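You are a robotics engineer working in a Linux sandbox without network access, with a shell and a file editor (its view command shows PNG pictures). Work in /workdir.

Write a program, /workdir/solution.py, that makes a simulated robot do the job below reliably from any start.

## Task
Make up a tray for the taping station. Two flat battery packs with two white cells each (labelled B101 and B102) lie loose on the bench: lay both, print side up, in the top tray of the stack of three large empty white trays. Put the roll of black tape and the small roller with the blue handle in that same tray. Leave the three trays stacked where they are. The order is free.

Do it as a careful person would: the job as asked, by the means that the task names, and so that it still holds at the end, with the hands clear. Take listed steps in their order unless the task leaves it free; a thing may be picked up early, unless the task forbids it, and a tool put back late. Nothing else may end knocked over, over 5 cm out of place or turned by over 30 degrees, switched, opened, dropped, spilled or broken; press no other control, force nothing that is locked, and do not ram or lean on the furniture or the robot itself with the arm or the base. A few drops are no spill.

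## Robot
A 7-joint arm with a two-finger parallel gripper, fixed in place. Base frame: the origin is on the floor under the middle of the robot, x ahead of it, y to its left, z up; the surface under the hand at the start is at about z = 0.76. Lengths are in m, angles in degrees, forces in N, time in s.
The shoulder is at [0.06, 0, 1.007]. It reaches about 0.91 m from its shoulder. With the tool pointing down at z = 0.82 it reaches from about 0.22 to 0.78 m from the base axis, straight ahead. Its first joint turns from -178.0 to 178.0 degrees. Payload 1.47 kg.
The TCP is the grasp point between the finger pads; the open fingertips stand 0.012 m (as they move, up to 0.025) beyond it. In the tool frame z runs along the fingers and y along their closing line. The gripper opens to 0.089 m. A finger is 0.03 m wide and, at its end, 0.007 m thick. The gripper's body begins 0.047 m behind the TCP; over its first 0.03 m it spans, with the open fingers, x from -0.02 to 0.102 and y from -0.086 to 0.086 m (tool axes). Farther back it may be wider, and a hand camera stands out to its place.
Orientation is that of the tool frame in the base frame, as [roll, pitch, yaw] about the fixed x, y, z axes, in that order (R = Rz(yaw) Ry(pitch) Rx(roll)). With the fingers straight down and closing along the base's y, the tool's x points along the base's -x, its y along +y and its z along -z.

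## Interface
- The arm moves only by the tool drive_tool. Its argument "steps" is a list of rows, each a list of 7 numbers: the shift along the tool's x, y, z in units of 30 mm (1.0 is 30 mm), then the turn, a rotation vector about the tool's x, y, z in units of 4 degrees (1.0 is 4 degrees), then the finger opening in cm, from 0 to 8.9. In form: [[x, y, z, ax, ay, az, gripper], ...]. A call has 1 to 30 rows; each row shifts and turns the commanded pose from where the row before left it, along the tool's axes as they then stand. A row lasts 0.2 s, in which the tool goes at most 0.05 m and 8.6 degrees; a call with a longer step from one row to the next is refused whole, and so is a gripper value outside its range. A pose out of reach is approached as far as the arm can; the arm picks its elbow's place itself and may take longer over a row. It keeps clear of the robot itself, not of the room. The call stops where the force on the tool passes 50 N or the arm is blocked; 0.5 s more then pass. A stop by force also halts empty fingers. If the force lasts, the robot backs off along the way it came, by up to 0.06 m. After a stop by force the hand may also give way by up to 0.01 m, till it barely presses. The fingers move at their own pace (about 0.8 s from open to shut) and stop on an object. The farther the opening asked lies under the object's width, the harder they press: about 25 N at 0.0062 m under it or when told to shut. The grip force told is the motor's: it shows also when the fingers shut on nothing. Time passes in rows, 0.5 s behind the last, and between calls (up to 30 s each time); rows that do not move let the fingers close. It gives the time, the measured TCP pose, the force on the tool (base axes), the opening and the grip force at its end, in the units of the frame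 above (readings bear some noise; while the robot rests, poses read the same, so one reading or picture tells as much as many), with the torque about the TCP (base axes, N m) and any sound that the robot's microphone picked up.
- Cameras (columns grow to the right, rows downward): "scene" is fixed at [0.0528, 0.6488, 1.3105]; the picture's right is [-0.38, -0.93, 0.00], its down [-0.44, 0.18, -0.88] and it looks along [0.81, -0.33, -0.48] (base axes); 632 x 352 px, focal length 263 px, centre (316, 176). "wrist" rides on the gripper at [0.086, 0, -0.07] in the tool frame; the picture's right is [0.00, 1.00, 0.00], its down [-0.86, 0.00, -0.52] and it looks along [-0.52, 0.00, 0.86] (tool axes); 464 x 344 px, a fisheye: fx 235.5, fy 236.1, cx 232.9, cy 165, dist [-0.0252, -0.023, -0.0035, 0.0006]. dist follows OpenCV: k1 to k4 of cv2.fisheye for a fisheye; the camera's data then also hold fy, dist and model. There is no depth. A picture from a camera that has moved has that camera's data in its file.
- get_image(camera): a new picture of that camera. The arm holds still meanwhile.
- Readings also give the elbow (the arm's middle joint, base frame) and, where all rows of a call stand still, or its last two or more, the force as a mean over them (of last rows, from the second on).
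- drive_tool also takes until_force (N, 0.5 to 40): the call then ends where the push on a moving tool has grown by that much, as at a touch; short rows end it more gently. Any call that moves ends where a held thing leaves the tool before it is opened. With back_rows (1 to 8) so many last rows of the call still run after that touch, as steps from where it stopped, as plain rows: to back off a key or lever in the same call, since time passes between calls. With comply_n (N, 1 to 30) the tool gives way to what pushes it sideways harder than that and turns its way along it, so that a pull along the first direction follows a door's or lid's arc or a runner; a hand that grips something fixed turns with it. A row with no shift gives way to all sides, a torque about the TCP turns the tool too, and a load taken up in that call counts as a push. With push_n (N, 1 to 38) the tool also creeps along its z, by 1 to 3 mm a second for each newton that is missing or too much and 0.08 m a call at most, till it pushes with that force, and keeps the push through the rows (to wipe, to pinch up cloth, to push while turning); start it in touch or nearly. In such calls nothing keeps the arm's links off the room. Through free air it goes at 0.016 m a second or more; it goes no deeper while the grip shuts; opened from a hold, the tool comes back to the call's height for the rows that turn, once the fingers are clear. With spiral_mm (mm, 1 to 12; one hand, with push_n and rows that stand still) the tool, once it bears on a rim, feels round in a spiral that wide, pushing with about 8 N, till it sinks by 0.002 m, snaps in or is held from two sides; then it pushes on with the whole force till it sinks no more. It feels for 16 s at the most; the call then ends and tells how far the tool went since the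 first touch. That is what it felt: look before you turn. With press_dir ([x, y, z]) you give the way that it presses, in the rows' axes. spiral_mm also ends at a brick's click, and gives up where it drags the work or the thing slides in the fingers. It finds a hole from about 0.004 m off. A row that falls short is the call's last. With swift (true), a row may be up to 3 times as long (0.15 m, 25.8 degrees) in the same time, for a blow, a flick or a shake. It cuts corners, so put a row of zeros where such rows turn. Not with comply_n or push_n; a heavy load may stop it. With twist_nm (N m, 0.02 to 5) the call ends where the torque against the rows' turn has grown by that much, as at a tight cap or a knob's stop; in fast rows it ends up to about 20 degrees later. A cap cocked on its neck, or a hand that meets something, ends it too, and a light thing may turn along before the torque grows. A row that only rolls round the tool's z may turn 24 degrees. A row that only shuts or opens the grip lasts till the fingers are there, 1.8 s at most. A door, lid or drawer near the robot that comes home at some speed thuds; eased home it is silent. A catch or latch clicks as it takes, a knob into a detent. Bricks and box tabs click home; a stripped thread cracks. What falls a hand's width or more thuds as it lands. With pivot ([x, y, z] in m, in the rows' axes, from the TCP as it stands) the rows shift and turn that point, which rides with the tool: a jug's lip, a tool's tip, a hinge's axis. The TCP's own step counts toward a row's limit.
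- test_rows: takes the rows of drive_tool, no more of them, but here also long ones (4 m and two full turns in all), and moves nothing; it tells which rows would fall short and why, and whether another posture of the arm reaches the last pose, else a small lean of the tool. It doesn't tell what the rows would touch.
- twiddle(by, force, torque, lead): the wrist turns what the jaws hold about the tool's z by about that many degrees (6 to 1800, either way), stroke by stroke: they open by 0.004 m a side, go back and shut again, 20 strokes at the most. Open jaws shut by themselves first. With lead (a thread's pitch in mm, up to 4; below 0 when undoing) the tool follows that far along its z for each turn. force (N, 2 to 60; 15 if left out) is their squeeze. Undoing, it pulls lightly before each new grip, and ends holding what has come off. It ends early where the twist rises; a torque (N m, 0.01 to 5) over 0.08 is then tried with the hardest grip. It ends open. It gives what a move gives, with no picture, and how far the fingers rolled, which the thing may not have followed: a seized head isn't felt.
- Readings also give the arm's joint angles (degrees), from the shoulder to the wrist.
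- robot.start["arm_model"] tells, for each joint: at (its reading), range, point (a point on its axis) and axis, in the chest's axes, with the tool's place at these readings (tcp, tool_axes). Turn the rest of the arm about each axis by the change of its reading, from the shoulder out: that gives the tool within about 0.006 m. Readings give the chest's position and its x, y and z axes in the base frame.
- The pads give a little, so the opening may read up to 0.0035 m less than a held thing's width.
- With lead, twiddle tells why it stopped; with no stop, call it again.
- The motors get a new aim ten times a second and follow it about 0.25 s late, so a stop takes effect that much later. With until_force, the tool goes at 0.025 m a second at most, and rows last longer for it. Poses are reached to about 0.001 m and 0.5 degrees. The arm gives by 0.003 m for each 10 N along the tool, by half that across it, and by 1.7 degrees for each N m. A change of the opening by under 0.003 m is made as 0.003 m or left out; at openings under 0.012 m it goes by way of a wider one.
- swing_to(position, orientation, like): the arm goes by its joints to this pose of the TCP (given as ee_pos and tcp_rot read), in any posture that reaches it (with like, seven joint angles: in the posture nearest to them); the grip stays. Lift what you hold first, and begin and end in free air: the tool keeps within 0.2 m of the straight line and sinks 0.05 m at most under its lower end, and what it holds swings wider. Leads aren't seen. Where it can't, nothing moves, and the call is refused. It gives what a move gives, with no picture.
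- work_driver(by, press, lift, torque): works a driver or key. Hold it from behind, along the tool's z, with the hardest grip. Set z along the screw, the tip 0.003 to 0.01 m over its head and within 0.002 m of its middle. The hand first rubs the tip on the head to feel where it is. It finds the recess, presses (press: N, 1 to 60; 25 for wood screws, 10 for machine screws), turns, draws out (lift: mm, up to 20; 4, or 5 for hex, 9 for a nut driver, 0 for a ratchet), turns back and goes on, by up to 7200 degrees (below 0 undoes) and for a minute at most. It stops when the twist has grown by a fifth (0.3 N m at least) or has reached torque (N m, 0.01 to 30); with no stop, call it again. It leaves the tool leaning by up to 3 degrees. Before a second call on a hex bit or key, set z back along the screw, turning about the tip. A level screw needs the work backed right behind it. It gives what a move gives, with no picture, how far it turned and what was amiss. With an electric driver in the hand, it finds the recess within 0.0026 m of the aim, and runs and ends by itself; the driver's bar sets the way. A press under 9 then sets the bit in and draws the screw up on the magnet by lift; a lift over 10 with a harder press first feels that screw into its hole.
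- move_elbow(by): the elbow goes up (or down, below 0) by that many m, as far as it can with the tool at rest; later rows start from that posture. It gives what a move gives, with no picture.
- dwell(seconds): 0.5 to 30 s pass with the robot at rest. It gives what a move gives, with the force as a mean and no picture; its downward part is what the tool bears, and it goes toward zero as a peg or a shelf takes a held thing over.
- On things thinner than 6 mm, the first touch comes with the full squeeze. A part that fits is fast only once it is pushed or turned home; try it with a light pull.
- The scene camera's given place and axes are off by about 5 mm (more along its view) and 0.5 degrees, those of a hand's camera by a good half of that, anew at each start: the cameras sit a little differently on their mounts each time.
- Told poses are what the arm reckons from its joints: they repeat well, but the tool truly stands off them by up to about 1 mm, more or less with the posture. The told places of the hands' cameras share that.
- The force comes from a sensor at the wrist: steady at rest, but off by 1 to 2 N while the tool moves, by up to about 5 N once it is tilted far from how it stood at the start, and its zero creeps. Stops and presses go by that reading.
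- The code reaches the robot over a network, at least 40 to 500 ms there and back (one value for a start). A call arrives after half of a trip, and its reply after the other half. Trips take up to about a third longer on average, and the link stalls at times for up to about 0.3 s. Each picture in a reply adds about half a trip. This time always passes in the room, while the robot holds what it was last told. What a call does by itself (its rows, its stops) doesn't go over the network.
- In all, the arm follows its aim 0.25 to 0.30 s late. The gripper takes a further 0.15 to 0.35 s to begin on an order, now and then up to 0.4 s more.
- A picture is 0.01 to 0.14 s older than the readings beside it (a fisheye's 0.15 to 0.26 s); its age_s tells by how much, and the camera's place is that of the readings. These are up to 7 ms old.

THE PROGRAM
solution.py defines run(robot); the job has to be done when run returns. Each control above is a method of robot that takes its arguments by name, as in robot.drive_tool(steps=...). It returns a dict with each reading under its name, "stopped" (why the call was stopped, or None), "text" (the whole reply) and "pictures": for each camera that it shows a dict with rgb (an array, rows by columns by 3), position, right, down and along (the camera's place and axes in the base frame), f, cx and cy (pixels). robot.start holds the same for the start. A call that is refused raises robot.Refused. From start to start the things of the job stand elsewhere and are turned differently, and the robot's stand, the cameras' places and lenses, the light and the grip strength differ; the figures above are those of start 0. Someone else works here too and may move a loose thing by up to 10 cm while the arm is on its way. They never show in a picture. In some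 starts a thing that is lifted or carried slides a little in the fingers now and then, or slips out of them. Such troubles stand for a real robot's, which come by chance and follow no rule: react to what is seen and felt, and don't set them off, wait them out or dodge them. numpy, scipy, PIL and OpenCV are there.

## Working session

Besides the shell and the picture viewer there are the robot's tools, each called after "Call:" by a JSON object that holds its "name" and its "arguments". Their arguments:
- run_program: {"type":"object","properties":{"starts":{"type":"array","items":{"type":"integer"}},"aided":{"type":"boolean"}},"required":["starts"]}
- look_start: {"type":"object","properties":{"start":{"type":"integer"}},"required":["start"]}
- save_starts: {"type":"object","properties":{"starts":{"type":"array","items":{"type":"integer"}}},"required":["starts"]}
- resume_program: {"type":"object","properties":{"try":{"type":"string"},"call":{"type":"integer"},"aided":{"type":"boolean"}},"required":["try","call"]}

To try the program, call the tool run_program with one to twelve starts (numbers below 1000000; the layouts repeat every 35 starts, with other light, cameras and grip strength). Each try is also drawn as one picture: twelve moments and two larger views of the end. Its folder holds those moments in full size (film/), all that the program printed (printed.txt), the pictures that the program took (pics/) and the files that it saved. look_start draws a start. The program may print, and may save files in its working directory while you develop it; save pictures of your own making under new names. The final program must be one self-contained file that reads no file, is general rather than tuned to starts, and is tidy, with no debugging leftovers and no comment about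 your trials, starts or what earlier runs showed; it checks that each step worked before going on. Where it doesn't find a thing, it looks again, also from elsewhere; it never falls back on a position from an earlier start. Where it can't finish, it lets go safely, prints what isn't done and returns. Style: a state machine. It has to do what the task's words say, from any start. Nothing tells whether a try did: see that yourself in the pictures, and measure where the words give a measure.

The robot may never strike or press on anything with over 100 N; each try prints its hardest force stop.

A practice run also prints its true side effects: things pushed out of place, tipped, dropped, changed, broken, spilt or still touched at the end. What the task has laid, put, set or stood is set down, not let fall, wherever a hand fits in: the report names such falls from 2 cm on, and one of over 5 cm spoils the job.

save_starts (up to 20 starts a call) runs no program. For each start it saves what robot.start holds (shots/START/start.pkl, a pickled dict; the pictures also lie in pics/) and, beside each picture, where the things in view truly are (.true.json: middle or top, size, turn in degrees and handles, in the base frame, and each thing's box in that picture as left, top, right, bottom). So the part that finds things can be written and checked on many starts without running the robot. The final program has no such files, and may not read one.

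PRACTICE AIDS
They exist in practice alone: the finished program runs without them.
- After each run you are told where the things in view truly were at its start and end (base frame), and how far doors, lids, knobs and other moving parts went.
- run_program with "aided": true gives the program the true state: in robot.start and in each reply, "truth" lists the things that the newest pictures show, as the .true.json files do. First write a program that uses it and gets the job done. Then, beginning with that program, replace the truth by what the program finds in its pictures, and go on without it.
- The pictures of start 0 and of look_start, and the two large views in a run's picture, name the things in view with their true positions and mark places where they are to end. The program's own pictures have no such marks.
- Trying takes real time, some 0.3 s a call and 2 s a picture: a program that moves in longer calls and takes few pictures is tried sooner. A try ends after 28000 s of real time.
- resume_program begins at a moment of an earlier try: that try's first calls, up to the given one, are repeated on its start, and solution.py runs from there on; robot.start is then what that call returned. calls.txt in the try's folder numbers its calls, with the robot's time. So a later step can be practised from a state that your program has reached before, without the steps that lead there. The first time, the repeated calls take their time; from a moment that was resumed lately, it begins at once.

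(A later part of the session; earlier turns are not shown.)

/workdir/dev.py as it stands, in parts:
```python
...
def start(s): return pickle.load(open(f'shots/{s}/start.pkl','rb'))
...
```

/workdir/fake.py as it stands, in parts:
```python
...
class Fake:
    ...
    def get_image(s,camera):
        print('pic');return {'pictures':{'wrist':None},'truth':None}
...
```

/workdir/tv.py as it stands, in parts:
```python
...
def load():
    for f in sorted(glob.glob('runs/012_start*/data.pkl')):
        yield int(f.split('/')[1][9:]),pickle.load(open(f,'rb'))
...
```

```bash
cd /workdir && ls runs | tail -30; cut -c1-230 runs/025_start24/log.txt | sed -n 1,140p
```

```text
021_start29
021_start3
021_start33
021_start9
022_start0
022_start1
022_start19
022_start25
022_start29
022_start8
023_start10
023_start12
023_start13
023_start15
023_start16
023_start20
023_start5
023_start7
024_start21
024_start23
024_start24
024_start26
024_start27
024_start31
025_start21
025_start24
025_start32
025_start34
025_start4
025_start6
[0 0s] FIND_TRAY
[2 4s] MEASURE_BENCH
[7 9s]   tray (0,262,-0d) [0.4519, -0.0907, 0.76] [-0.0021, 0.0036, 0.0045] [192.0098, 197.4844, 211.9375]
[7 9s] SEARCH
[9 13s]   loose (187,140,81d) (344,169,-38d) clutter (437,355,90d)[0.06 0.12]
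[11 16s]   seen (190,137,78d)
[11 16s]   true roller(191,136,78d z9 t0)
[11 16s] PICK_UP
[16 26s]   opening 0.0175 [0.1879, 0.1272, 0.0302] [-32.0, 29.0, 3.0, 114.0, 7.0, 23.0, -24.0]
[17 28s]   FORCED at [0.1399, 0.1471, 0.1002] roller
[19 32s] RECOVER
[20 32s] TAKE_STOCK
[22 34s]   seen (-1,263,-0d)
[22 34s]   true tray(4,263,0d z34 t0) roller(182,145,101d z12 t177)
[22 34s] SEARCH
[24 36s]   loose (178,151,103d) (343,171,-38d) clutter (439,355,90d)[0.06 0.12]
[26 38s]   seen (181,146,100d)
[26 38s]   true roller(182,145,101d z12 t177)
[26 38s] PICK_UP
[31 49s]   opening 0.0179 [0.183, 0.1361, 0.0302] [-33.0, 31.0, 4.0, 110.0, 16.0, 29.0, -53.0]
[31 49s] SET_DOWN
[34 58s]   early 0.0002
[37 63s] TAKE_STOCK
[40 67s]   seen (1,262,-0d) roller(98,354,89d)
[40 67s]   true tray(4,263,0d z34 t0) roller(101,354,90d z41 t177)
[40 67s] SEARCH
[42 69s]   loose (346,168,-38d) clutter (440,353,90d)[0.07 0.12]
[44 71s]   seen (343,167,-38d)
[44 71s]   true pack(346,168,-38d z3 t0)
[44 71s]   stroke 24 10
[49 81s]   early -0.0001
[52 92s]   want (245,103,-76d) lean 20 open 0.0
[55 96s]   seen (244,86,-64d)
[55 96s]   true pack(246,85,-64d z3 t0)
[55 96s]   stroke 7 3
[60 107s]   early -0.0
[62 112s]   want (280,111,-67d) lean 0 open 0.0
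[65 116s]   seen (281,104,-67d)
[65 116s]   true pack(283,104,-67d z3 t0)
[65 116s]   stroke 0 10
[70 126s]   early 0.0018
[73 138s]   want (361,102,-116d) lean 52 open 0.0
[76 142s]   seen (290,108,-71d)
[76 142s]   true pack(291,107,-71d z3 t0)
[78 143s]   seen (288,108,-71d)
[78 143s]   true pack(291,107,-71d z3 t0)
[78 143s]   stroke 0 10
[83 153s]   early 0.0042
[83 153s]   SETBACK the fingers came down on something [-23.0, 39.0, -2.0, 129.0, 10.0, -40.0, -1.0] [0.1972, 0.1486, 0.0311]
[83 153s] RECOVER
[85 156s] TAKE_STOCK
[89 162s]   seen (6,272,3d) roller(98,372,92d)
[89 162s]   true tray(9,274,3d z34 t0) roller(100,371,93d z41 t177)
[89 162s] SEARCH
[91 165s]   loose (288,110,-72d) clutter (438,355,90d)[0.06 0.12]
[93 168s]   seen (287,108,-71d)
[93 168s]   true pack(291,107,-71d z3 t0)
[93 168s]   stroke 0 10
[98 179s]   early 0.0033
[101 190s]   want (367,101,-119d) lean 52 open 0.0
[104 194s]   seen (294,109,-74d)
[104 194s]   true pack(295,109,-73d z3 t0)
[106 196s]   seen (293,109,-74d)
[106 196s]   true pack(295,109,-73d z3 t0)
[106 196s]   stroke 0 10
[111 208s]   early 0.0019
[114 219s]   want (372,98,-122d) lean 52 open 0.0
[117 223s]   seen (386,104,-113d)
[117 223s]   true pack(388,103,-112d z3 t0)
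[117 223s]   stroke 25 7
[122 233s]   early -0.0001
[125 242s]   want (317,140,-142d) lean 0 open 0.0
[128 246s]   seen (322,149,-142d)
[128 246s]   true pack(324,147,-141d z3 t0)
[128 246s]   stroke 4 8
[133 257s]   early 0.0001
[136 267s]   want (368,73,-176d) lean 45 open 0.0
[139 271s]   seen (380,69,-162d)
[139 271s]   true pack(382,67,-161d z3 t0)
[139 271s]   stroke 27 6
[144 281s]   early -0.0
[146 290s]   want (456,82,-178d) lean 0 open 0.0
[149 294s]   seen (457,77,-179d)
[149 294s]   true pack(458,75,-178d z3 t0)
[154 304s]   early -0.0
[156 309s]   want (457,17,-180d) lean 30 open 0.06
[159 313s]   seen (456,20,180d)
[159 313s]   true pack(457,18,-180d z3 t0)
[159 313s] TAKE_AT_EDGE
[170 330s]   opening 0.0055 [0.4557, -0.0277, 0.0028] [-84.0, 64.0, 9.0, 87.0, 95.0, 78.0, -62.0]
[170 330s] LAY_DOWN
[171 330s]   inhand lay_down [1.0, -0.0, 46.0] at [457.0, 18.0, 3.0] -180 tilt 0 [-84.0, 64.0, 9.0, 87.0, 95.0, 78.0, -62.0]
[173 338s]   FORCED at [0.1165, 0.1229, 0.1431] battery pack
[176 344s]   SETBACK forced [-30.0, 7.0, 10.0, 130.0, 90.0, 13.0, -15.0] [0.1165, 0.1229, 0.1431]
[176 344s] RECOVER
[176 344s] TAKE_STOCK
[179 347s]   seen (5,274,3d) roller(97,374,93d)
[179 347s]   true tray(10,275,4d z34 t0) pack(106,155,175d z42 t6) roller(100,374,94d z41 t177)
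[181 350s]   seen (104,156,174d)
[181 350s]   true pack(106,155,175d z42 t6)
[181 350s] NUDGE
[181 350s]   stroke 39 5
[186 365s] TAKE_STOCK
[189 370s]   seen (6,274,4d) roller(97,374,93d) battery pack(41,164,173d)
[189 370s]   true tray(10,275,4d z34 t0) pack(45,163,174d z32 t1) roller(100,374,94d z41 t177)
[189 370s] SEARCH
[194 377s]   loose (-290,88,0d) (-455,145,68d) clutter (-277,342,90d)[0.04 0.04] (-817,142,2d)[0.15 0.12]
[196 379s]   seen (-287,88,1d)
[196 379s]   true tape(-286,89,-61d z9 t0)
[196 379s] PICK_UP
[200 388s]   opening 0.0616 [-0.2865, 0.0872, 0.0259] [20.0, 19.0, 2.0, 132.0, -2.0, 14.0, 1.0]
[201 390s]   FORCED at [-0.1361, 0.1498, 0.0959] roll of tape
[203 393s] RECOVER
[204 394s] TAKE_STOCK
[206 396s]   seen (7,274,4d) roller(98,374,93d) battery pack(42,164,173d)
[206 396s]   true tray(10,275,4d z34 t0) pack(45,163,174d z32 t1) tape(-142,150,-74d z31 t56) roller(100,374,94d z41 t177)
[206 396s] SEARCH
[208 399s]   loose (-143,148,-0d) (-455,145,68d) clutter (-278,342,90d)[0.04 0.04] (-816,135,7d)[0.15 0.12]
[210 401s]   SETBACK the roll of tape is not in sight [5.0, -6.0, 0.0, 138.0, -0.0, 28.0, 0.0] [-0.1372, 0.0918, 0.1663]
[210 401s] RECOVER
[210 401s] TAKE_STOCK
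[212 404s]   seen (6,274,4d) roller(98,374,93d) battery pack(42,164,174d)
[212 404s]   true tray(10,275,4d z34 t0) pack(45,163,174d z32 t1) tape(-142,150,-74d z31 t56) roller(100,374,94d z41 t177)
[212 404s] SEARCH
[214 407s]   loose (-142,148,-0d) (-454,145,68d) clutter (-277,342,90d)[0.04 0.05] (-811,141,2d)[0.15 0.12]
[216 409s]   SETBACK the roll of tape is not in sight [5.0, -5.0, 0.0, 137.0, 0.0, 28.0, -0.0] [-0.1369, 0.0919, 0.1663]
[216 409s] RECOVER
[216 409s] TAKE_STOCK
[218 411s]   seen (7,274,4d) roller(98,374,93d) battery pack(42,164,173d)
[218 411s]   true tray(10,275,4d z34 t0) pack(45,163,174d z32 t1) tape(-142,150,-74d z31 t56) roller(100,374,94d z41 t177)
[218 411s] SEARCH
[220 414s]   loose (-142,148,-0d) (-454,145,68d) clutter (-278,342,90d)[0.04 0.04] (-813,142,3d)[0.15 0.12]
[222 415s]   SETBACK the roll of tape is not in sight [7.0, -6.0, -1.0, 137.0, 0.0, 28.0, -0.0] [-0.1369, 0.0917, 0.1663]
[222 415s] RECOVER
[222 415s] TAKE_STOCK
[224 418s]   seen (6,274,4d) roller(98,374,93d) battery pack(41,165,174d)
[224 418s]   true tray(10,275,4d z34 t0) pack(45,163,174d z32 t1) tape(-142,150,-74d z31 t56) roller(100,374,94d z41 t177)
[224 418s] SEARCH
[226 421s]   loose (-144,148,-0d) (-455,145,68d) clutter (-279,342,90d)[0.04 0.05] (-813,141,3d)[0.15 0.12]
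[228 423s]   SETBACK the roll of tape is not in sight [6.0, -6.0, -0.0, 138.0, 0.0, 28.0, 0.0] [-0.138, 0.0916, 0.1663]
```

```bash
cd /workdir && cat ps.py; grep -h -B3 -A2 "lean 52" runs/02[3-5]*/log.txt | cut -c1-150 | head -120
```

```text
import re,glob,numpy as np,pickle
R=[]
for f in sorted(glob.glob('runs/02[1-9]*/log.txt')+glob.glob('runs/0[3-9]*/log.txt')):
    seen=st=want=None
    for l in open(f):
        m=re.search(r'  seen \((-?\d+),(-?\d+),(-?\d+)d\)$',l)
        if 'SETBACK' in l or 'TAKE_STOCK' in l or ' stop ' in l: st=want=None
        if m:
            s=np.array(list(map(float,m.groups())))
            if st and want is not None: R.append((f[5:-8],seen,st,want,lean,s))
            seen=s;st=want=None
        m=re.search(r'stroke (\d+) (\d+)',l)
        if m: st=tuple(map(int,m.groups()))
        m=re.search(r'want \((-?\d+),(-?\d+),(-?\d+)d\) lean (\d+)',l)
        if m: want=np.array(list(map(float,m.groups()[:3])));lean=int(m[4])
pickle.dump(R,open('ps.pkl','wb'))
C=[f'-y x{x}' for x in(-74,-40,0,40,74)]+[f'+y x{x}' for x in(-74,-40,0,40)]+[f'{s}x y{y}' for s in '+-' for y in(-27,0,27)]
w=lambda a:(a+180)%360-180
for lean in(0,45):
    E=sorted([(np.hypot(*(s-wt)[:2]),f,C[st[0]//3],[0,18,-18][st[0]%3],st[1],int(w(wt[2]-a[2])),int(w(s[2]-a[2])),(s-wt)[:2]) for f,a,st,wt,l,s in R if l==lean],key=lambda e:-e[0])
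    print('lean',lean,len(E),'median',np.median([e[0] for e in E]),'rel90',np.percentile([e[0]/e[4]/15 for e in E],[50,90,100]))
    for sl in(0,18): print('  slant',sl,np.percentile([e[0]/e[4]/15 for e in E if abs(e[3])==sl],[50,90,100]))
    for e in E[:9]: print('  ',round(e[0]),*e[1:])
print()
for f,a,st,wt,l,s in R:
    if l==45 and np.hypot(*(s-wt)[:2])/st[1]/15>0.22: print(f,a,C[st[0]//3],[0,18,-18][st[0]%3],st[1],'want',wt,'got',s)
[65 116s]   true pack(283,104,-67d z3 t0)
[65 116s]   stroke 0 10
[70 126s]   early 0.0018
[73 138s]   want (361,102,-116d) lean 52 open 0.0
[76 142s]   seen (290,108,-71d)
[76 142s]   true pack(291,107,-71d z3 t0)
--
[93 168s]   true pack(291,107,-71d z3 t0)
[93 168s]   stroke 0 10
[98 179s]   early 0.0033
[101 190s]   want (367,101,-119d) lean 52 open 0.0
[104 194s]   seen (294,109,-74d)
[104 194s]   true pack(295,109,-73d z3 t0)
--
[106 196s]   true pack(295,109,-73d z3 t0)
[106 196s]   stroke 0 10
[111 208s]   early 0.0019
[114 219s]   want (372,98,-122d) lean 52 open 0.0
[117 223s]   seen (386,104,-113d)
[117 223s]   true pack(388,103,-112d z3 t0)
--
[54 91s]   true pack(387,145,-92d z3 t0)
[54 91s]   stroke 2 8
[59 101s]   early -0.0001
[62 113s]   want (447,110,-130d) lean 52 open 0.0
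[65 117s]   seen (459,117,-124d)
[65 117s]   true pack(460,115,-124d z3 t0)
--
[53 95s]   true pack(357,152,-93d z3 t0)
[53 95s]   stroke 3 8
[58 106s]   early -0.0003
[61 116s]   want (446,123,-123d) lean 52 open 0.0
[64 120s]   seen (465,144,-106d)
[64 120s]   true pack(467,144,-105d z3 t0)
```

```bash
cd /workdir && grep -n -A60 "FORCED at.*battery" runs/025_start6/log.txt | cut -c1-250 | head -110
```

```text
134:[262 507s]   FORCED at [-0.0903, 0.1254, 0.1405] battery pack
135-[265 512s]   SETBACK forced [15.0, 6.0, -15.0, 128.0, -140.0, -3.0, 51.0] [-0.0903, 0.1254, 0.1405]
136-[265 512s] RECOVER
137-[265 512s] TAKE_STOCK
138-[268 517s]   seen (-1,266,-0d) roll of tape(72,309,0d) battery pack(-25,396,180d)
139-[268 517s]   true pack(-91,156,168d z42 t6) tray(3,265,-0d z34 t0) pack(-22,395,180d z32 t0) tape(76,307,63d z38 t180) roller(170,175,-96d z13 t90)
140-[270 519s]   seen (-92,157,168d)
141-[270 519s]   true pack(-91,156,168d z42 t6)
142-[270 519s] NUDGE
143-[270 519s]   stroke 34 5
144-[275 534s] TAKE_STOCK
145-[278 539s]   seen (21,270,6d) roll of tape(89,321,6d) battery pack(-17,397,-174d)
146-[278 539s]   true pack(-20,152,172d z40 t5) tray(25,270,6d z34 t0) pack(-14,397,-174d z32 t0) tape(93,320,69d z38 t180) roller(191,177,-80d z12 t177)
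147-[280 541s]   seen (-22,153,172d)
148-[280 541s]   true pack(-20,152,172d z40 t5)
149-[280 541s] NUDGE
150-[280 541s]   stroke 33 5
151-[285 558s] TAKE_STOCK
152-[288 563s]   seen (50,278,20d) roll of tape(102,343,20d) battery pack(-19,391,-160d)
153-[288 563s]   true pack(40,152,-174d z40 t5) tray(54,278,20d z34 t0) pack(-15,391,-159d z32 t0) tape(106,343,83d z38 t180) roller(243,200,-68d z12 t177)
154-[290 565s]   seen (38,154,-174d)
155-[290 565s]   true pack(40,152,-174d z40 t5)
156-[290 565s] NUDGE
157-[290 565s]   stroke 33 4
158-[295 579s] TAKE_STOCK
159-[298 584s]   seen (51,279,20d) roll of tape(103,343,20d) battery pack(-19,391,-160d) battery pack(64,159,-169d)
160-[298 584s]   true pack(67,157,-169d z32 t0) tray(54,278,20d z34 t0) pack(-15,391,-159d z32 t0) tape(106,343,83d z38 t180) roller(243,200,-68d z12 t177)
161-[298 584s] SEARCH
162-[304 593s]   loose (241,203,-70d) clutter (435,353,90d)[0.07 0.12]
163-[306 596s]   seen (241,206,-69d)
164-[306 596s]   true roller(243,200,-68d z12 t177)
165-[306 596s] PICK_UP
166-[308 598s]   SETBACK the roller is no longer where it was seen [-25.0, 44.0, 1.0, 64.0, -0.0, 72.0, -46.0] [0.2381, 0.2133, 0.1402]
167-[308 598s] RECOVER
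168-[308 598s] TAKE_STOCK
169-[310 600s]   seen (50,277,20d) roll of tape(102,342,21d) battery pack(-18,389,-160d) battery pack(64,159,-169d)
170-[310 600s]   true pack(67,157,-169d z32 t0) tray(54,278,20d z34 t0) pack(-15,391,-159d z32 t0) tape(106,343,83d z38 t180) roller(243,200,-68d z12 t177)
171-[310 600s] SEARCH
172-[312 603s]   loose (239,204,-70d) clutter (435,353,90d)[0.07 0.11]
173-[314 605s]   seen (240,206,-69d)
174-[314 605s]   true roller(243,200,-68d z12 t177)
175-[314 605s] PICK_UP
176-[318 615s]   SETBACK the fingers did not get the roller [-26.0, 48.0, 1.0, 70.0, -1.0, 63.0, -26.0] [0.2369, 0.2131, 0.0702]
177-[318 615s] RECOVER
178-[320 618s] TAKE_STOCK
179-[323 622s]   seen (51,278,20d) roll of tape(103,343,21d) battery pack(-18,391,-160d) battery pack(64,159,-169d)
180-[323 622s]   true pack(67,157,-169d z32 t0) tray(54,278,20d z34 t0) pack(-15,391,-159d z32 t0) tape(106,343,83d z38 t180) roller(243,200,-68d z12 t177)
181-[325 624s]   seen (240,206,-69d)
182-[325 624s]   true roller(243,200,-68d z12 t177)
183-[325 624s] PICK_UP
184-[327 627s]   SETBACK the roller is no longer where it was seen [-25.0, 44.0, 0.0, 64.0, 0.0, 72.0, -47.0] [0.2369, 0.2134, 0.1402]
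185-[327 627s] RECOVER
186-[327 627s] TAKE_STOCK
187-[329 629s]   seen (49,279,20d) roll of tape(103,345,21d) battery pack(-19,393,-160d) battery pack(64,161,-169d)
188-[329 629s]   true pack(67,157,-169d z32 t0) tray(54,278,20d z34 t0) pack(-15,391,-159d z32 t0) tape(106,343,83d z38 t180) roller(243,200,-68d z12 t177)
189-[329 629s] SEARCH
190-[331 632s]   loose (241,203,-70d) clutter (435,353,90d)[0.07 0.12]
191-[333 634s]   seen (241,205,-69d)
192-[333 634s]   true roller(243,200,-68d z12 t177)
193-[333 634s] PICK_UP
194-[337 646s]   SETBACK the fingers did not get the roller [-25.0, 48.0, 0.0, 70.0, -0.0, 63.0, -66.0] [0.2382, 0.2128, 0.0702]
```

```bash
cd /workdir && ls shots/6; python3 -c "
import json,glob
for f in sorted(glob.glob('shots/[0-9]/*wrist*.true.json')+glob.glob('shots/[0-9]/pics/*wrist*.true.json'))[:4]:
    d=json.load(open(f))
    d=d if isinstance(d,list) else d.get('things',d)
    for t in d:
        if 'tray' in t['name']: print(f,t)
"; grep -n "" runs/025_start6/calls.txt | sed -n 270,297p | cut -c1-330; grep -c NUDGE runs/02[45]*/log.txt
```

```text
pics
start.pkl
shots/0/pics/000_wrist.true.json {'name': 'large tray', 'centre': [0.665, -0.095, 0.794], 'size': [0.285, 0.39, 0.017], 'yaw': -90.0, 'tilt': 0, 'foot_top_z': [0.786, 0.803], 'box': [87, 126, 249, 276]}
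shots/0/pics/000_wrist.true.json {'name': 'large battery tray', 'centre': [0.665, -0.095, 0.781], 'size': [0.285, 0.39, 0.017], 'yaw': -90.0, 'tilt': 0, 'foot_top_z': [0.773, 0.79], 'box': [92, 124, 248, 134]}
shots/0/pics/000_wrist.true.json {'name': 'large battery tray', 'centre': [0.665, -0.095, 0.768], 'size': [0.285, 0.39, 0.017], 'yaw': -90.0, 'tilt': 0, 'foot_top_z': [0.76, 0.777], 'box': [94, 121, 248, 131]}
shots/1/pics/000_wrist.true.json {'name': 'large tray', 'centre': [0.765, -0.095, 0.794], 'size': [0.285, 0.39, 0.017], 'yaw': -90.0, 'tilt': 0, 'foot_top_z': [0.786, 0.803], 'box': [11, 175, 159, 304]}
shots/2/pics/000_wrist.true.json {'name': 'large tray', 'centre': [0.715, -0.045, 0.794], 'size': [0.285, 0.39, 0.017], 'yaw': -90.0, 'tilt': 0, 'foot_top_z': [0.786, 0.803], 'box': [94, 172, 236, 290]}
shots/3/pics/000_wrist.true.json {'name': 'large tray', 'centre': [0.715, -0.045, 0.794], 'size': [0.285, 0.39, 0.017], 'yaw': -90.0, 'tilt': 0, 'foot_top_z': [0.786, 0.803], 'box': [261, 151, 419, 290]}
shots/3/pics/000_wrist.true.json {'name': 'large battery tray', 'centre': [0.715, -0.045, 0.781], 'size': [0.285, 0.39, 0.017], 'yaw': -90.0, 'tilt': 0, 'foot_top_z': [0.773, 0.79], 'box': [260, 147, 414, 282]}
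shots/3/pics/000_wrist.true.json {'name': 'large battery tray', 'centre': [0.715, -0.045, 0.768], 'size': [0.285, 0.39, 0.017], 'yaw': -90.0, 'tilt': 0, 'foot_top_z': [0.76, 0.777], 'box': [261, 143, 411, 278]}
270:270 519.3 s get_image
271:271 521.5 s swing_to
272:272 523.8 s drive_tool
273:273 527.5 s drive_tool
274:274 532.0 s drive_tool
275:275 533.5 s drive_tool
276:276 535.6 s swing_to
277:277 538.7 s drive_tool
278:278 538.8 s get_image
279:279 541.1 s swing_to
280:280 541.3 s get_image
281:281 544.2 s swing_to
282:282 547.0 s drive_tool
283:283 550.7 s drive_tool
284:284 556.0 s drive_tool
285:285 557.5 s drive_tool
286:286 559.6 s swing_to
287:287 562.6 s drive_tool
288:288 562.8 s get_image
289:289 565.0 s swing_to
290:290 565.2 s get_image
291:291 567.0 s swing_to
292:292 569.5 s drive_tool
293:293 573.2 s drive_tool
294:294 577.7 s drive_tool
295:295 579.2 s drive_tool
296:296 581.5 s swing_to
297:297 584.5 s drive_tool
runs/024_start21/log.txt:0
runs/024_start23/log.txt:2
runs/024_start24/log.txt:24
runs/024_start26/log.txt:0
runs/024_start27/log.txt:2
runs/024_start31/log.txt:2
runs/025_start21/log.txt:1
runs/025_start24/log.txt:1
runs/025_start32/log.txt:0
runs/025_start34/log.txt:0
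runs/025_start4/log.txt:0
runs/025_start6/log.txt:3
```

```bash
cd /workdir && cp solution.py sol_slip.bak && cat > solution.py <<'E'
import numpy as np
from scipy.spatial.transform import Rotation
def run(robot):
    s=robot.start
    print(s['ee_pos'],s['tcp_rot'],s['ft_force'])
    R=Rotation.from_euler('xyz',s['tcp_rot'],degrees=True).as_matrix()
    def tr():
        T=robot.get_image(camera='wrist')['truth']
        print('   ',[(t['name'][-4:],t['centre'],t['yaw'],t['tilt']) for t in T if t['name'] in('large tray','plain battery pack')])
    tr()
    sign=1 if R[1,1]<0 else -1
    for i in range(8):
        d=robot.drive_tool(steps=[[0,sign*0.005/0.03,0,0,0,0,0]]*2,until_force=2.0)
        print(d['ee_pos'],d['ft_force'],d['stopped'])
        tr()
        if d['stopped']:
            d=robot.drive_tool(steps=[[0,0,-0.0015/0.03,0,0,0,0]])
            print('raised',d['ee_pos'],d['ft_force'])
E
```

```text
(no output)
```

Call:
{"name": "resume_program", "arguments": {"try": "025_start6", "call": 283, "aided": true}}

```text
start 6: the program ran to its end; ended at 565 s after 21 calls; force stops 0; side effects: roller was dropped, not set down; tape roller was let fall 5 cm into its place; picture: runs/026_start6/film.png
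truly, at the start (base frame, m): plain battery pack middle [0.567, 0.414, 0.763], turned -148.0 degrees; large tray middle [0.715, -0.045, 0.794], turned -90.0 degrees; plain battery pack middle [0.546, -0.307, 0.763], turned -170.0 degrees; insulating tape middle [0.532, 0.241, 0.769], turned 11.0 degrees; tape roller middle [0.666, -0.456, 0.769], turned 161.0 degrees; large battery tray middle [0.715, -0.045, 0.781], turned -90.0 degrees; large battery tray middle [0.715, -0.045, 0.768], turned -90.0 degrees; lead of pack b one zero two middle [0.537, 0.321, 0.762], turned to -0.9 degrees (shut 0.0, open 90.0); tape strip middle [0.732, -0.222, 0.761], turned -89.0 degrees; laid tape strip middle [0.502, -0.355, 0.766], turned -170.0 degrees; tape strip middle [0.75, -0.221, 0.761], turned -89.0 degrees; laid tape strip middle [0.544, 0.353, 0.766], turned -148.0 degrees; tape strip middle [0.768, -0.221, 0.761], turned -89.0 degrees; lead of pack b one zero one middle [0.484, -0.382, 0.762], turned to -0.9 degrees (shut 0.0, open 90.0); tape strip middle [0.786, -0.22, 0.761], turned -89.0 degrees
truly, at the end (base frame, m): plain battery pack middle [0.602, -0.028, 0.8], turned 83.0 degrees; large tray middle [0.721, -0.072, 0.794], turned -83.0 degrees; plain battery pack middle [0.847, -0.03, 0.792], turned 97.0 degrees; insulating tape middle [0.773, -0.138, 0.798], turned -20.0 degrees; tape roller middle [0.63, -0.237, 0.772], turned -171.0 degrees; laid tape strip middle [0.57, 0.028, 0.808], turned 83.0 degrees; large battery tray middle [0.722, -0.072, 0.781], turned -83.0 degrees; large battery tray middle [0.721, -0.072, 0.768], turned -83.0 degrees; laid tape strip middle [0.801, 0.016, 0.795], turned 97.0 degrees; roller wheel middle [0.566, -0.247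, 0.772], turned to 76.8 degrees (shut 0.0, open 360.0); tape strip middle [0.732, -0.237, 0.761], turned -84.0 degrees; tape strip middle [0.75, -0.235, 0.761], turned -84.0 degrees; tape strip middle [0.768, -0.233, 0.761], turned -84.0 degrees; tape strip middle [0.786, -0.231, 0.761], turned -84.0 degrees; carrier pad middle [0.842, 0.278, 0.771], turned -90.0 degrees; tape strip middle [0.803, -0.229, 0.761], turned -84.0 degrees
truly, parts that move: lead of pack b one zero two turns from 0 (shut) to 90 (open) degrees: -0.9 at the start, -5.9 to -0.9 on the way, -5.1 at the end; lead of pack b one zero one turns from 0 (shut) to 90 (open) degrees: -0.9 at the start, -2.7 to 2.4 on the way, 1.6 at the end; roller wheel turns from 0 (shut) to 360 (open) degrees: -0 at the start, -0 to 76.8 on the way, 76.8 at the end; lead of pack b one zero seven turns from 0 (shut) to 90 (open) degrees: -0.4 at the start, -0.4 to -0.4 on the way, -0.4 at the end
[0.5919, 0.0949, 0.8282] [180.0, 0.1, -7.9] [0.0, 0.6, 0.8]
    [('pack', [0.603, -0.023, 0.8], 82.0, 5), ('tray', [0.721, -0.067, 0.794], -84.0, 0), ('pack', [0.848, -0.028, 0.792], 96.0, 0)]
[0.5911, 0.0849, 0.8287] [-0.1, 0.7, 0.4] None
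    [('pack', [0.603, -0.023, 0.8], 82.0, 5), ('tray', [0.721, -0.067, 0.794], -84.0, 0), ('pack', [0.848, -0.028, 0.792], 96.0, 0)]
[0.5904, 0.0808, 0.8288] [0.0, 0.8, 0.7] stopped in row 2: the force on the tool changed by as much as was asked; the commanded pose now lies on the row's line, as far along as the tool got
    [('pack', [0.602, -0.025, 0.8], 82.0, 5), ('tray', [0.721, -0.069, 0.794], -83.0, 0), ('pack', [0.847, -0.029, 0.792], 97.0, 0)]
raised [0.5904, 0.0809, 0.8308] [0.1, 0.5, 0.2]
[0.5898, 0.0785, 0.8307] [0.1, 0.5, 0.7] stopped in row 2: the force on the tool changed by as much as was asked; the commanded pose now lies on the row's line, as far along as the tool got
    [('pack', [0.602, -0.029, 0.8], 83.0, 5), ('tray', [0.721, -0.072, 0.794], -83.0, 0), ('pack', [0.847, -0.03, 0.792], 97.0, 0)]
raised [0.5899, 0.079, 0.8316] [0.0, 0.9, 0.6]
[0.5894, 0.0744, 0.8316] [-0.1, 0.9, 0.6] stopped in row 2: the force on the tool changed by as much as was asked; the commanded pose now lies on the row's line, as far along as the tool got
    [('pack', [0.602, -0.03, 0.8], 83.0, 5), ('tray', [0.721, -0.072, 0.794], -83.0, 0), ('pack', [0.847, -0.03, 0.792], 97.0, 0)]
raised [0.5896, 0.0746, 0.8337] [-0.2, 0.6, 0.8]
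[0.59, 0.073, 0.8349] [0.5, 0.0, 3.3] stopped in row 2: the force on the tool changed by as much as was asked; the commanded pose now lies on the row's line, as far along as the tool got
    [('pack', [0.602, -0.025, 0.8], 82.0, 5), ('tray', [0.721, -0.072, 0.794], -83.0, 0), ('pack', [0.847, -0.03, 0.792], 97.0, 0)]
raised [0.589, 0.0731, 0.8352] [0.3, 0.0, 1.6]
[0.5878, 0.0637, 0.8351] [-0.4, 1.0, 0.7] None
    [('pack', [0.602, -0.028, 0.8], 83.0, 5), ('tray', [0.721, -0.072, 0.794], -83.0, 0), ('pack', [0.847, -0.03, 0.792], 97.0, 0)]
[0.5866, 0.0532, 0.8353] [-0.1, 0.6, 0.6] None
    [('pack', [0.602, -0.028, 0.8], 83.0, 5), ('tray', [0.721, -0.072, 0.794], -83.0, 0), ('pack', [0.847, -0.03, 0.792], 97.0, 0)]
[0.5852, 0.044, 0.8349] [0.0, 0.7, 0.8] None
    [('pack', [0.602, -0.028, 0.8], 83.0, 5), ('tray', [0.721, -0.072, 0.794], -83.0, 0), ('pack', [0.847, -0.03, 0.792], 97.0, 0)]
```

```bash
cd /workdir && grep -H REFUSED runs/02[1-5]*/log.txt | cut -c1-200 | head -50; python3 -c "
import pickle
s=pickle.load(open('shots/0/start.pkl','rb'));print(s['arm_model']['range'])"; grep -h "opening 0.005" runs/02[1-5]*/log.txt | cut -c1-150 | awk '{$1="";$2="";print}' | sort -k3 | head -90
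```

```text
runs/021_start1/log.txt:[181 343s]    REFUSED swing_to [88.0, 43.0, -16.0, 135.0, 76.0, -79.0, -91.0] it found no way there; nothing moved
runs/021_start2/log.txt:[227 439s]    REFUSED swing_to [94.0, 35.0, -14.0, 143.0, 80.0, -76.0, -85.0] it found no way there; nothing moved
runs/021_start2/log.txt:[228 444s]    REFUSED swing_to [97.0, 42.0, -17.0, 137.0, 85.0, -79.0, -91.0] it found no way there; nothing moved
runs/022_start1/log.txt:[246 461s]    REFUSED swing_to [86.0, 48.0, -12.0, 118.0, 80.0, -79.0, -103.0] it found no way there; nothing moved
runs/022_start25/log.txt:[56 107s]    REFUSED swing_to [-77.0, -47.0, 26.0, 169.0, 31.0, 37.0, -22.0] it found no way there; nothing moved
runs/022_start25/log.txt:[73 133s]    REFUSED swing_to [23.0, -31.0, -8.0, 174.0, 72.0, -15.0, 28.0] it found no way there; nothing moved
runs/022_start25/log.txt:[74 135s]    REFUSED swing_to [39.0, -15.0, -6.0, 168.0, 64.0, -27.0, 52.0] it found no way there; nothing moved
runs/022_start25/log.txt:[75 137s]    REFUSED swing_to [42.0, -5.0, -2.0, 159.0, 69.0, -29.0, 55.0] it found no way there; nothing moved
runs/023_start15/log.txt:[202 383s]    REFUSED swing_to [93.0, 37.0, -13.0, 137.0, 80.0, -75.0, -89.0] it found no way there; nothing moved
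runs/023_start15/log.txt:[203 387s]    REFUSED swing_to [96.0, 44.0, -16.0, 132.0, 86.0, -79.0, -95.0] it found no way there; nothing moved
runs/023_start20/log.txt:[269 566s]    REFUSED swing_to [97.0, 42.0, -17.0, 138.0, 85.0, -79.0, -90.0] it found no way there; nothing moved
runs/024_start23/log.txt:[274 474s]    REFUSED swing_to [86.0, 49.0, -11.0, 114.0, 81.0, -79.0, -106.0] it found no way there; nothing moved
runs/024_start23/log.txt:[288 500s]    REFUSED swing_to [-68.0, 14.0, 61.0, 137.0, -45.0, -2.0, -58.0] it found no way there; nothing moved
runs/024_start27/log.txt:[396 698s]    REFUSED swing_to [94.0, 35.0, -13.0, 143.0, 80.0, -76.0, -85.0] it found no way there; nothing moved
runs/024_start27/log.txt:[397 701s]    REFUSED swing_to [97.0, 42.0, -17.0, 138.0, 86.0, -79.0, -91.0] it found no way there; nothing moved
runs/024_start31/log.txt:[305 535s]    REFUSED swing_to [83.0, 46.0, -8.0, 115.0, 78.0, -75.0, -102.0] it found no way there; nothing moved
runs/024_start31/log.txt:[306 539s]    REFUSED swing_to [85.0, 51.0, -10.0, 108.0, 83.0, -79.0, -110.0] it found no way there; nothing moved
runs/025_start21/log.txt:[242 456s]    REFUSED swing_to [93.0, 36.0, -13.0, 140.0, 80.0, -75.0, -87.0] it found no way there; nothing moved
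runs/025_start21/log.txt:[243 460s]    REFUSED swing_to [97.0, 43.0, -16.0, 134.0, 86.0, -79.0, -93.0] it found no way there; nothing moved
runs/025_start32/log.txt:[254 414s]    REFUSED swing_to [93.0, 35.0, -13.0, 142.0, 80.0, -76.0, -85.0] it found no way there; nothing moved
runs/025_start32/log.txt:[255 418s]    REFUSED swing_to [97.0, 42.0, -16.0, 136.0, 85.0, -79.0, -91.0] it found no way there; nothing moved
runs/025_start32/log.txt:[313 519s]    REFUSED swing_to [96.0, 44.0, -15.0, 129.0, 87.0, -79.0, 83.0] it found no way there; nothing moved
runs/025_start34/log.txt:[344 677s]    REFUSED swing_to [87.0, 46.0, -13.0, 125.0, 79.0, -79.0, -98.0] it found no way there; nothing moved
runs/025_start34/log.txt:[377 744s]    REFUSED swing_to [83.0, 47.0, -8.0, 111.0, 79.0, -75.0, -105.0] it found no way there; nothing moved
runs/025_start34/log.txt:[378 749s]    REFUSED swing_to [85.0, 53.0, -10.0, 104.0, 84.0, -79.0, -113.0] it found no way there; nothing moved
[[-175.0, 175.0], [-116.0, 118.0], [-175.0, 175.0], [-3.0, 181.0], [-175.0, 175.0], [-95.0, 178.0], [-175.0, 175.0]]
  opening 0.0057 [-0.3575, -0.0284, 0.0028] [56.0, 46.0, 13.0, 134.0, -116.0, 98.0, 85.0]
  opening 0.0055 [-0.3888, -0.0242, 0.0028] [86.0, 46.0, -7.0, 131.0, -98.0, 84.0, 87.0]
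  opening 0.0057 [-0.4037, -0.0318, 0.0028] [82.0, 44.0, -4.0, 136.0, -100.0, 88.0, 91.0]
  opening 0.0057 [-0.4043, -0.0531, 0.0028] [74.0, 44.0, -1.0, 135.0, -106.0, 89.0, 89.0]
  opening 0.0057 [-0.4087, -0.0265, 0.0028] [65.0, 46.0, -4.0, 130.0, -117.0, 86.0, 87.0]
  opening 0.0056 [-0.412, -0.0296, 0.0028] [73.0, 45.0, -3.0, 132.0, -109.0, 87.0, 88.0]
  opening 0.0056 [-0.4187, -0.0278, 0.0028] [84.0, 45.0, -5.0, 134.0, -99.0, 86.0, 89.0]
  opening 0.0056 [-0.4197, -0.0315, 0.0028] [83.0, 44.0, -4.0, 134.0, -100.0, 87.0, 89.0]
  opening 0.0058 [-0.4312, -0.0294, 0.0028] [85.0, 76.0, 51.0, 109.0, -136.0, 127.0, 56.0]
  opening 0.0057 [-0.4352, -0.028, 0.0028] [77.0, 49.0, -4.0, 120.0, -104.0, 84.0, 80.0]
  opening 0.0055 [-0.4405, -0.0297, 0.0028] [79.0, 47.0, -7.0, 127.0, -105.0, 84.0, 85.0]
  opening 0.0056 [-0.4432, -0.0298, 0.0028] [56.0, 48.0, 15.0, 128.0, -115.0, 98.0, -99.0]
  opening 0.0056 [-0.4456, -0.0257, 0.0028] [85.0, 49.0, -4.0, 121.0, -98.0, 85.0, 80.0]
  opening 0.0056 [-0.4487, -0.0283, 0.0028] [84.0, 49.0, -4.0, 121.0, -98.0, 86.0, 80.0]
  opening 0.0057 [-0.4494, -0.0332, 0.0028] [78.0, 50.0, -5.0, 118.0, -104.0, 83.0, 79.0]
  opening 0.0056 [-0.4555, -0.031, 0.0028] [72.0, 45.0, -3.0, 134.0, -109.0, 88.0, 89.0]
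  opening 0.0056 [-0.4577, -0.0301, 0.0028] [82.0, 44.0, -4.0, 136.0, -101.0, 87.0, 90.0]
  opening 0.0056 [-0.4594, -0.0314, 0.0028] [77.0, 48.0, -4.0, 124.0, -106.0, 85.0, 83.0]
  opening 0.0056 [-0.4662, -0.0283, 0.0028] [86.0, 50.0, -5.0, 117.0, -96.0, 84.0, 78.0]
  opening 0.0055 [-0.4681, -0.0299, 0.0028] [77.0, 48.0, -5.0, 122.0, -105.0, 84.0, 82.0]
  opening 0.0056 [-0.4712, -0.0315, 0.0028] [85.0, 47.0, -5.0, 125.0, -98.0, 85.0, 83.0]
  opening 0.0056 [-0.4741, -0.0287, 0.0028] [77.0, 48.0, -5.0, 122.0, -105.0, 84.0, 82.0]
  opening 0.0055 [-0.4775, -0.0257, 0.0028] [79.0, 52.0, -5.0, 112.0, -102.0, 82.0, 76.0]
  opening 0.0057 [-0.4775, -0.0273, 0.0028] [74.0, 50.0, -8.0, 118.0, -110.0, 80.0, 81.0]
  opening 0.0056 [-0.4819, -0.0269, 0.0028] [77.0, 46.0, -6.0, 129.0, -107.0, 85.0, 87.0]
  opening 0.0056 [-0.4911, -0.0292, 0.0028] [74.0, 62.0, 40.0, 123.0, -136.0, 115.0, 64.0]
  opening 0.0057 [-0.4912, -0.0306, 0.0028] [-85.0, -57.0, 150.0, 114.0, -98.0, 63.0, 82.0]
  opening 0.0056 [-0.4957, -0.0311, 0.0028] [96.0, 72.0, 4.0, 70.0, -86.0, 98.0, 53.0]
  opening 0.0056 [-0.501, -0.031, 0.0028] [91.0, 80.0, 55.0, 104.0, -136.0, 133.0, 54.0]
  opening 0.0056 [-0.503, -0.0308, 0.0028] [91.0, 81.0, 55.0, 104.0, -136.0, 133.0, 54.0]
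  opening 0.0057 [-0.5052, -0.0362, 0.0028] [45.0, 56.0, 24.0, 114.0, -124.0, 100.0, 69.0]
  opening 0.0057 [-0.5176, -0.0324, 0.0028] [79.0, 52.0, -5.0, 114.0, -102.0, 83.0, 76.0]
  opening 0.0056 [-0.5178, -0.0284, 0.0028] [76.0, 48.0, -4.0, 123.0, -106.0, 85.0, 83.0]
  opening 0.0055 [-0.5202, -0.0302, 0.0028] [69.0, 54.0, -1.0, 109.0, -110.0, 84.0, 74.0]
  opening 0.0056 [-0.5279, -0.0294, 0.0028] [79.0, 64.0, 40.0, 115.0, -134.0, 113.0, 62.0]
  opening 0.0056 [-0.531, -0.0304, 0.0028] [77.0, 49.0, -5.0, 121.0, -104.0, 84.0, 81.0]
  opening 0.0056 [-0.5322, -0.0279, 0.0028] [79.0, 68.0, 46.0, 118.0, -134.0, 122.0, 61.0]
  opening 0.0058 [-0.5391, -0.0279, 0.0028] [80.0, 53.0, -5.0, 110.0, -102.0, 82.0, 75.0]
  opening 0.0056 [-0.5453, -0.029, 0.0028] [80.0, 54.0, -6.0, 108.0, -101.0, 81.0, 74.0]
  opening 0.0055 [0.3094, -0.0311, 0.0028] [54.0, -91.0, -115.0, 118.0, 80.0, 22.0, 87.0]
  opening 0.0056 [0.3149, -0.0306, 0.0028] [-78.0, 50.0, 4.0, 117.0, 104.0, 83.0, -78.0]
  opening 0.0056 [0.3163, -0.0313, 0.0028] [-85.0, 49.0, 5.0, 119.0, 97.0, 84.0, -79.0]
  opening 0.0055 [0.3169, -0.0286, 0.0028] [-77.0, 50.0, 4.0, 118.0, 105.0, 84.0, -79.0]
  opening 0.0056 [0.3174, -0.0278, 0.0028] [-32.0, 51.0, 6.0, 114.0, 106.0, 82.0, -78.0]
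  opening 0.0057 [0.3192, -0.0275, 0.0028] [-134.0, 111.0, 69.0, 118.0, 5.0, 12.0, -34.0]
  opening 0.0057 [0.3227, -0.0269, 0.0028] [-133.0, 109.0, 70.0, 118.0, 12.0, 12.0, -40.0]
  opening 0.0055 [0.3345, -0.0292, 0.0028] [-133.0, 109.0, 70.0, 116.0, 12.0, 14.0, -39.0]
  opening 0.0057 [0.3368, -0.0284, 0.0028] [-79.0, 52.0, 5.0, 113.0, 103.0, 82.0, -76.0]
  opening 0.0056 [0.3372, -0.0317, 0.0028] [-84.0, 57.0, 9.0, 102.0, 98.0, 79.0, -70.0]
  opening 0.0056 [0.3631, -0.0321, 0.0028] [-53.0, 46.0, 5.0, 129.0, 86.0, 87.0, -85.0]
  opening 0.0056 [0.3671, -0.0279, 0.0028] [-41.0, 55.0, 8.0, 106.0, 96.0, 82.0, -72.0]
  opening 0.0058 [0.3675, -0.0303, 0.0028] [-44.0, 44.0, 4.0, 136.0, 94.0, 87.0, -90.0]
  opening 0.0056 [0.3728, -0.0293, 0.0028] [-85.0, 60.0, 10.0, 95.0, 96.0, 78.0, -66.0]
  opening 0.0058 [0.3769, -0.0336, 0.0028] [-82.0, 56.0, 8.0, 104.0, 98.0, 80.0, -71.0]
  opening 0.0056 [0.3812, -0.0291, 0.0028] [-82.0, 56.0, 7.0, 104.0, 100.0, 80.0, -71.0]
  opening 0.0057 [0.3852, -0.0325, 0.0028] [-79.0, 52.0, 5.0, 113.0, 103.0, 82.0, -76.0]
  opening 0.0056 [0.3909, -0.0321, 0.0028] [-53.0, 48.0, 5.0, 123.0, 85.0, 87.0, -81.0]
  opening 0.0057 [0.391, -0.031, 0.0028] [-78.0, 59.0, 9.0, 98.0, 103.0, 76.0, -69.0]
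  opening 0.0055 [0.395, -0.0297, 0.0028] [-80.0, 53.0, 6.0, 111.0, 102.0, 82.0, -75.0]
  opening 0.0056 [0.3975, -0.032, 0.0028] [-87.0, 56.0, 6.0, 104.0, 97.0, 82.0, 109.0]
  opening 0.0057 [0.3992, -0.0279, 0.0028] [-79.0, 53.0, 5.0, 110.0, 102.0, 82.0, -74.0]
  opening 0.0056 [0.4064, -0.0332, 0.0028] [-83.0, 59.0, 9.0, 98.0, 97.0, 79.0, -68.0]
  opening 0.0056 [0.407, -0.0297, 0.0028] [-88.0, 58.0, 8.0, 100.0, 93.0, 82.0, -68.0]
  opening 0.0056 [0.4128, -0.0249, 0.0028] [-109.0, 44.0, 4.0, 137.0, 74.0, 87.0, -90.0]
  opening 0.0056 [0.4425, -0.0327, 0.0028] [-85.0, 71.0, 12.0, 74.0, 91.0, 76.0, -56.0]
  opening 0.0056 [0.4429, -0.0345, 0.0028] [-88.0, 56.0, 6.0, 104.0, 94.0, 83.0, -70.0]
  opening 0.0055 [0.4496, -0.0299, 0.0028] [-88.0, 57.0, 6.0, 102.0, 94.0, 83.0, -69.0]
  opening 0.0056 [0.452, -0.0288, 0.0028] [-90.0, 70.0, 12.0, 75.0, 86.0, 79.0, -55.0]
  opening 0.0057 [0.4552, -0.0281, 0.0028] [-79.0, 66.0, 10.0, 83.0, 100.0, 74.0, -62.0]
  opening 0.0057 [0.4557, -0.026, 0.0028] [-91.0, 63.0, 11.0, 90.0, 90.0, 79.0, -63.0]
  opening 0.0055 [0.4557, -0.0277, 0.0028] [-84.0, 64.0, 9.0, 87.0, 95.0, 78.0, -62.0]
  opening 0.0056 [0.4571, -0.0312, 0.0028] [-84.0, 64.0, 10.0, 86.0, 95.0, 77.0, -62.0]
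  opening 0.0056 [0.4577, -0.0327, 0.0028] [-86.0, 72.0, 12.0, 71.0, 90.0, 75.0, -54.0]
  opening 0.0056 [0.4969, -0.0312, 0.0028] [-91.0, 63.0, 11.0, 90.0, 89.0, 80.0, -63.0]
  opening 0.0056 [0.5288, -0.0317, 0.0028] [-90.0, 67.0, 10.0, 80.0, 87.0, 80.0, -58.0]
  opening 0.0056 [0.5297, -0.0313, 0.0028] [-91.0, 75.0, 13.0, 66.0, 85.0, 78.0, -50.0]
```

```bash
cd /workdir && cat fake.py | head -40; cat t8.py | head -40; cat tq.py
```

```text
import dev,numpy as np
exec(open('p1_base.py').read())
class Fake:
    class Refused(Exception): pass
    def __init__(s,st):
        s.start=dev.start(st);s.K=Kinematics(s.start);s.q=rad(s.start['joint angles']);s.start['truth']=dev.truth(st);s.verbose=True
    def rep(s):
        p,R,_,_=s.K.forward(s.q);return {'joint angles':np.degrees(s.q),'opening':0.089,'ft_force':[0,0,0],'ee_pos':p,'tcp_rot':Rotation.from_matrix(R).as_euler('xyz',degrees=True),'stopped':None}
    def swing_to(s,position,orientation,like):
        q=rad(like);P=np.array([s.K.forward(x)[0] for x in np.linspace(s.q,q,20)])
        d=np.linalg.norm(P-np.linspace(P[0],P[-1],20),axis=1).max()
        if s.verbose: print('swing',np.round(position,3),np.round(like),'dev %.3f sink %.3f'%(d,min(P[0,2],P[-1,2])-P[:,2].min()))
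        s.q=q;return s.rep()
    def get_image(s,camera):
        print('pic');return {'pictures':{'wrist':None},'truth':None}
if __name__=='__main__':
    exec(open('e6.py').read().replace("pickle.dump(out,open('data.pkl','wb'))",""))
    for st in(4,25): print(st);run(Fake(st))
from tp import *
exec(open('p4_job.py').read())
from multiprocessing import Pool
def job(st):
    a,T=setup(st);j=Job(a.robot);j.arm=a;j.tray=Outline(0.263*AWAY,0,TRAY.half);return j,a,T
def f(st):
    j,a,T=job(st);o=[]
    for K in(ROLLER,TAPE):
        j.loose=T[PACK];j.take_up(K,T[K][0]);t0=time.time();op,pose,route=j.plan_carry()
        ok=any(a.follow(q,[pose,*route]) is not None for _,q in a.postures(*raised(pose,HOVER)))
        e=route[-1][0]+0.02*route[-1][1][:,2]
        o.append(f"az{np.degrees(azimuth_of(pose[1][:,0])):.0f} lean{np.degrees(np.arccos(-pose[1][2,2])):.0f} op{op:.3f} {e[:2].round(2)} {'' if ok else 'NOFOLLOW'} {time.time()-t0:.1f}s")
        j.stowed[K]=[Outline(at_height(e,TRAY_FLOOR),np.pi/2,K.half,K.rounding)];j.stowed[PACK]=[Outline(np.array([-.023,.396,.029]),np.pi,PACK.half)]
    return ' | '.join([str(st),*o])
if __name__=='__main__': print(*Pool(8).map(f,range(35)),sep='\n')
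from tp import *
from multiprocessing import Pool
def sim(P,a,pack,rng):
    s=''
    for n in range(20):
        if P.can_take(pack,0): return s
        try: op,poses,after=P.next_stroke(pack,0)
        except Setback: return s+f' FAIL{pack.middle[:2].round(3)} {np.degrees(wrap(pack.yaw)):.0f}'
        lean=np.degrees(np.arccos(min(1,-poses[0][1][2,2])));s+='R' if op else str(int(round(lean)/10))
        L=np.linalg.norm(poses[-1][0]-poses[0][0])*(0.15 if op else 1)
        pack=Outline(after.middle+np.array([*rng.normal(0,0.07*L,2),0]),after.yaw+rng.normal(0,0.6*L),PACK.half)
    return s+f' LONG{pack.middle[:2].round(3)} {np.degrees(wrap(pack.yaw)):.0f}'
def f(st):
    a,T=setup(st);P=PushPlanner(a,OBS,open_lanes(a));rng=np.random.default_rng(st+int(sys.argv[1]));out=[]
    for pack in T[PACK]:
        out.append(('own',st,pack.middle[:2].round(3),round(np.degrees(pack.yaw)),sim(P,a,pack,rng)))
        for k in range(3):
            while 1:
                q=Outline(pack.middle+rng.uniform(0.04,0.1)*heading(rng.uniform(0,7)),pack.yaw+rng.uniform(-.7,.7),PACK.half) if k<2 else Outline(np.array([np.sign(pack.middle[0])*rng.uniform(.2,.3),rng.uniform(.05,.2),0]),np.pi+rng.normal(0,.4),PACK.half)
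                if clearance(q.border(),OBS).min()>0.002 and q.middle[1]>0.03: break
            out.append(('moved' if k<2 else 'fell',st,q.middle[:2].round(3),round(np.degrees(wrap(q.yaw))),sim(P,a,q,rng)))
    return out
R=sum(Pool(8).map(f,range(35)),[])
for k in('own','moved','fell'):
    X=[r for r in R if r[0]==k];print(k,len(X),np.bincount([len(r[4].split()[0]) if r[4].split() else 0 for r in X if ' ' not in r[4]]))
    for r in X:
        if ' ' in r[4] or len(r[4])>11: print('  ',*r)
```

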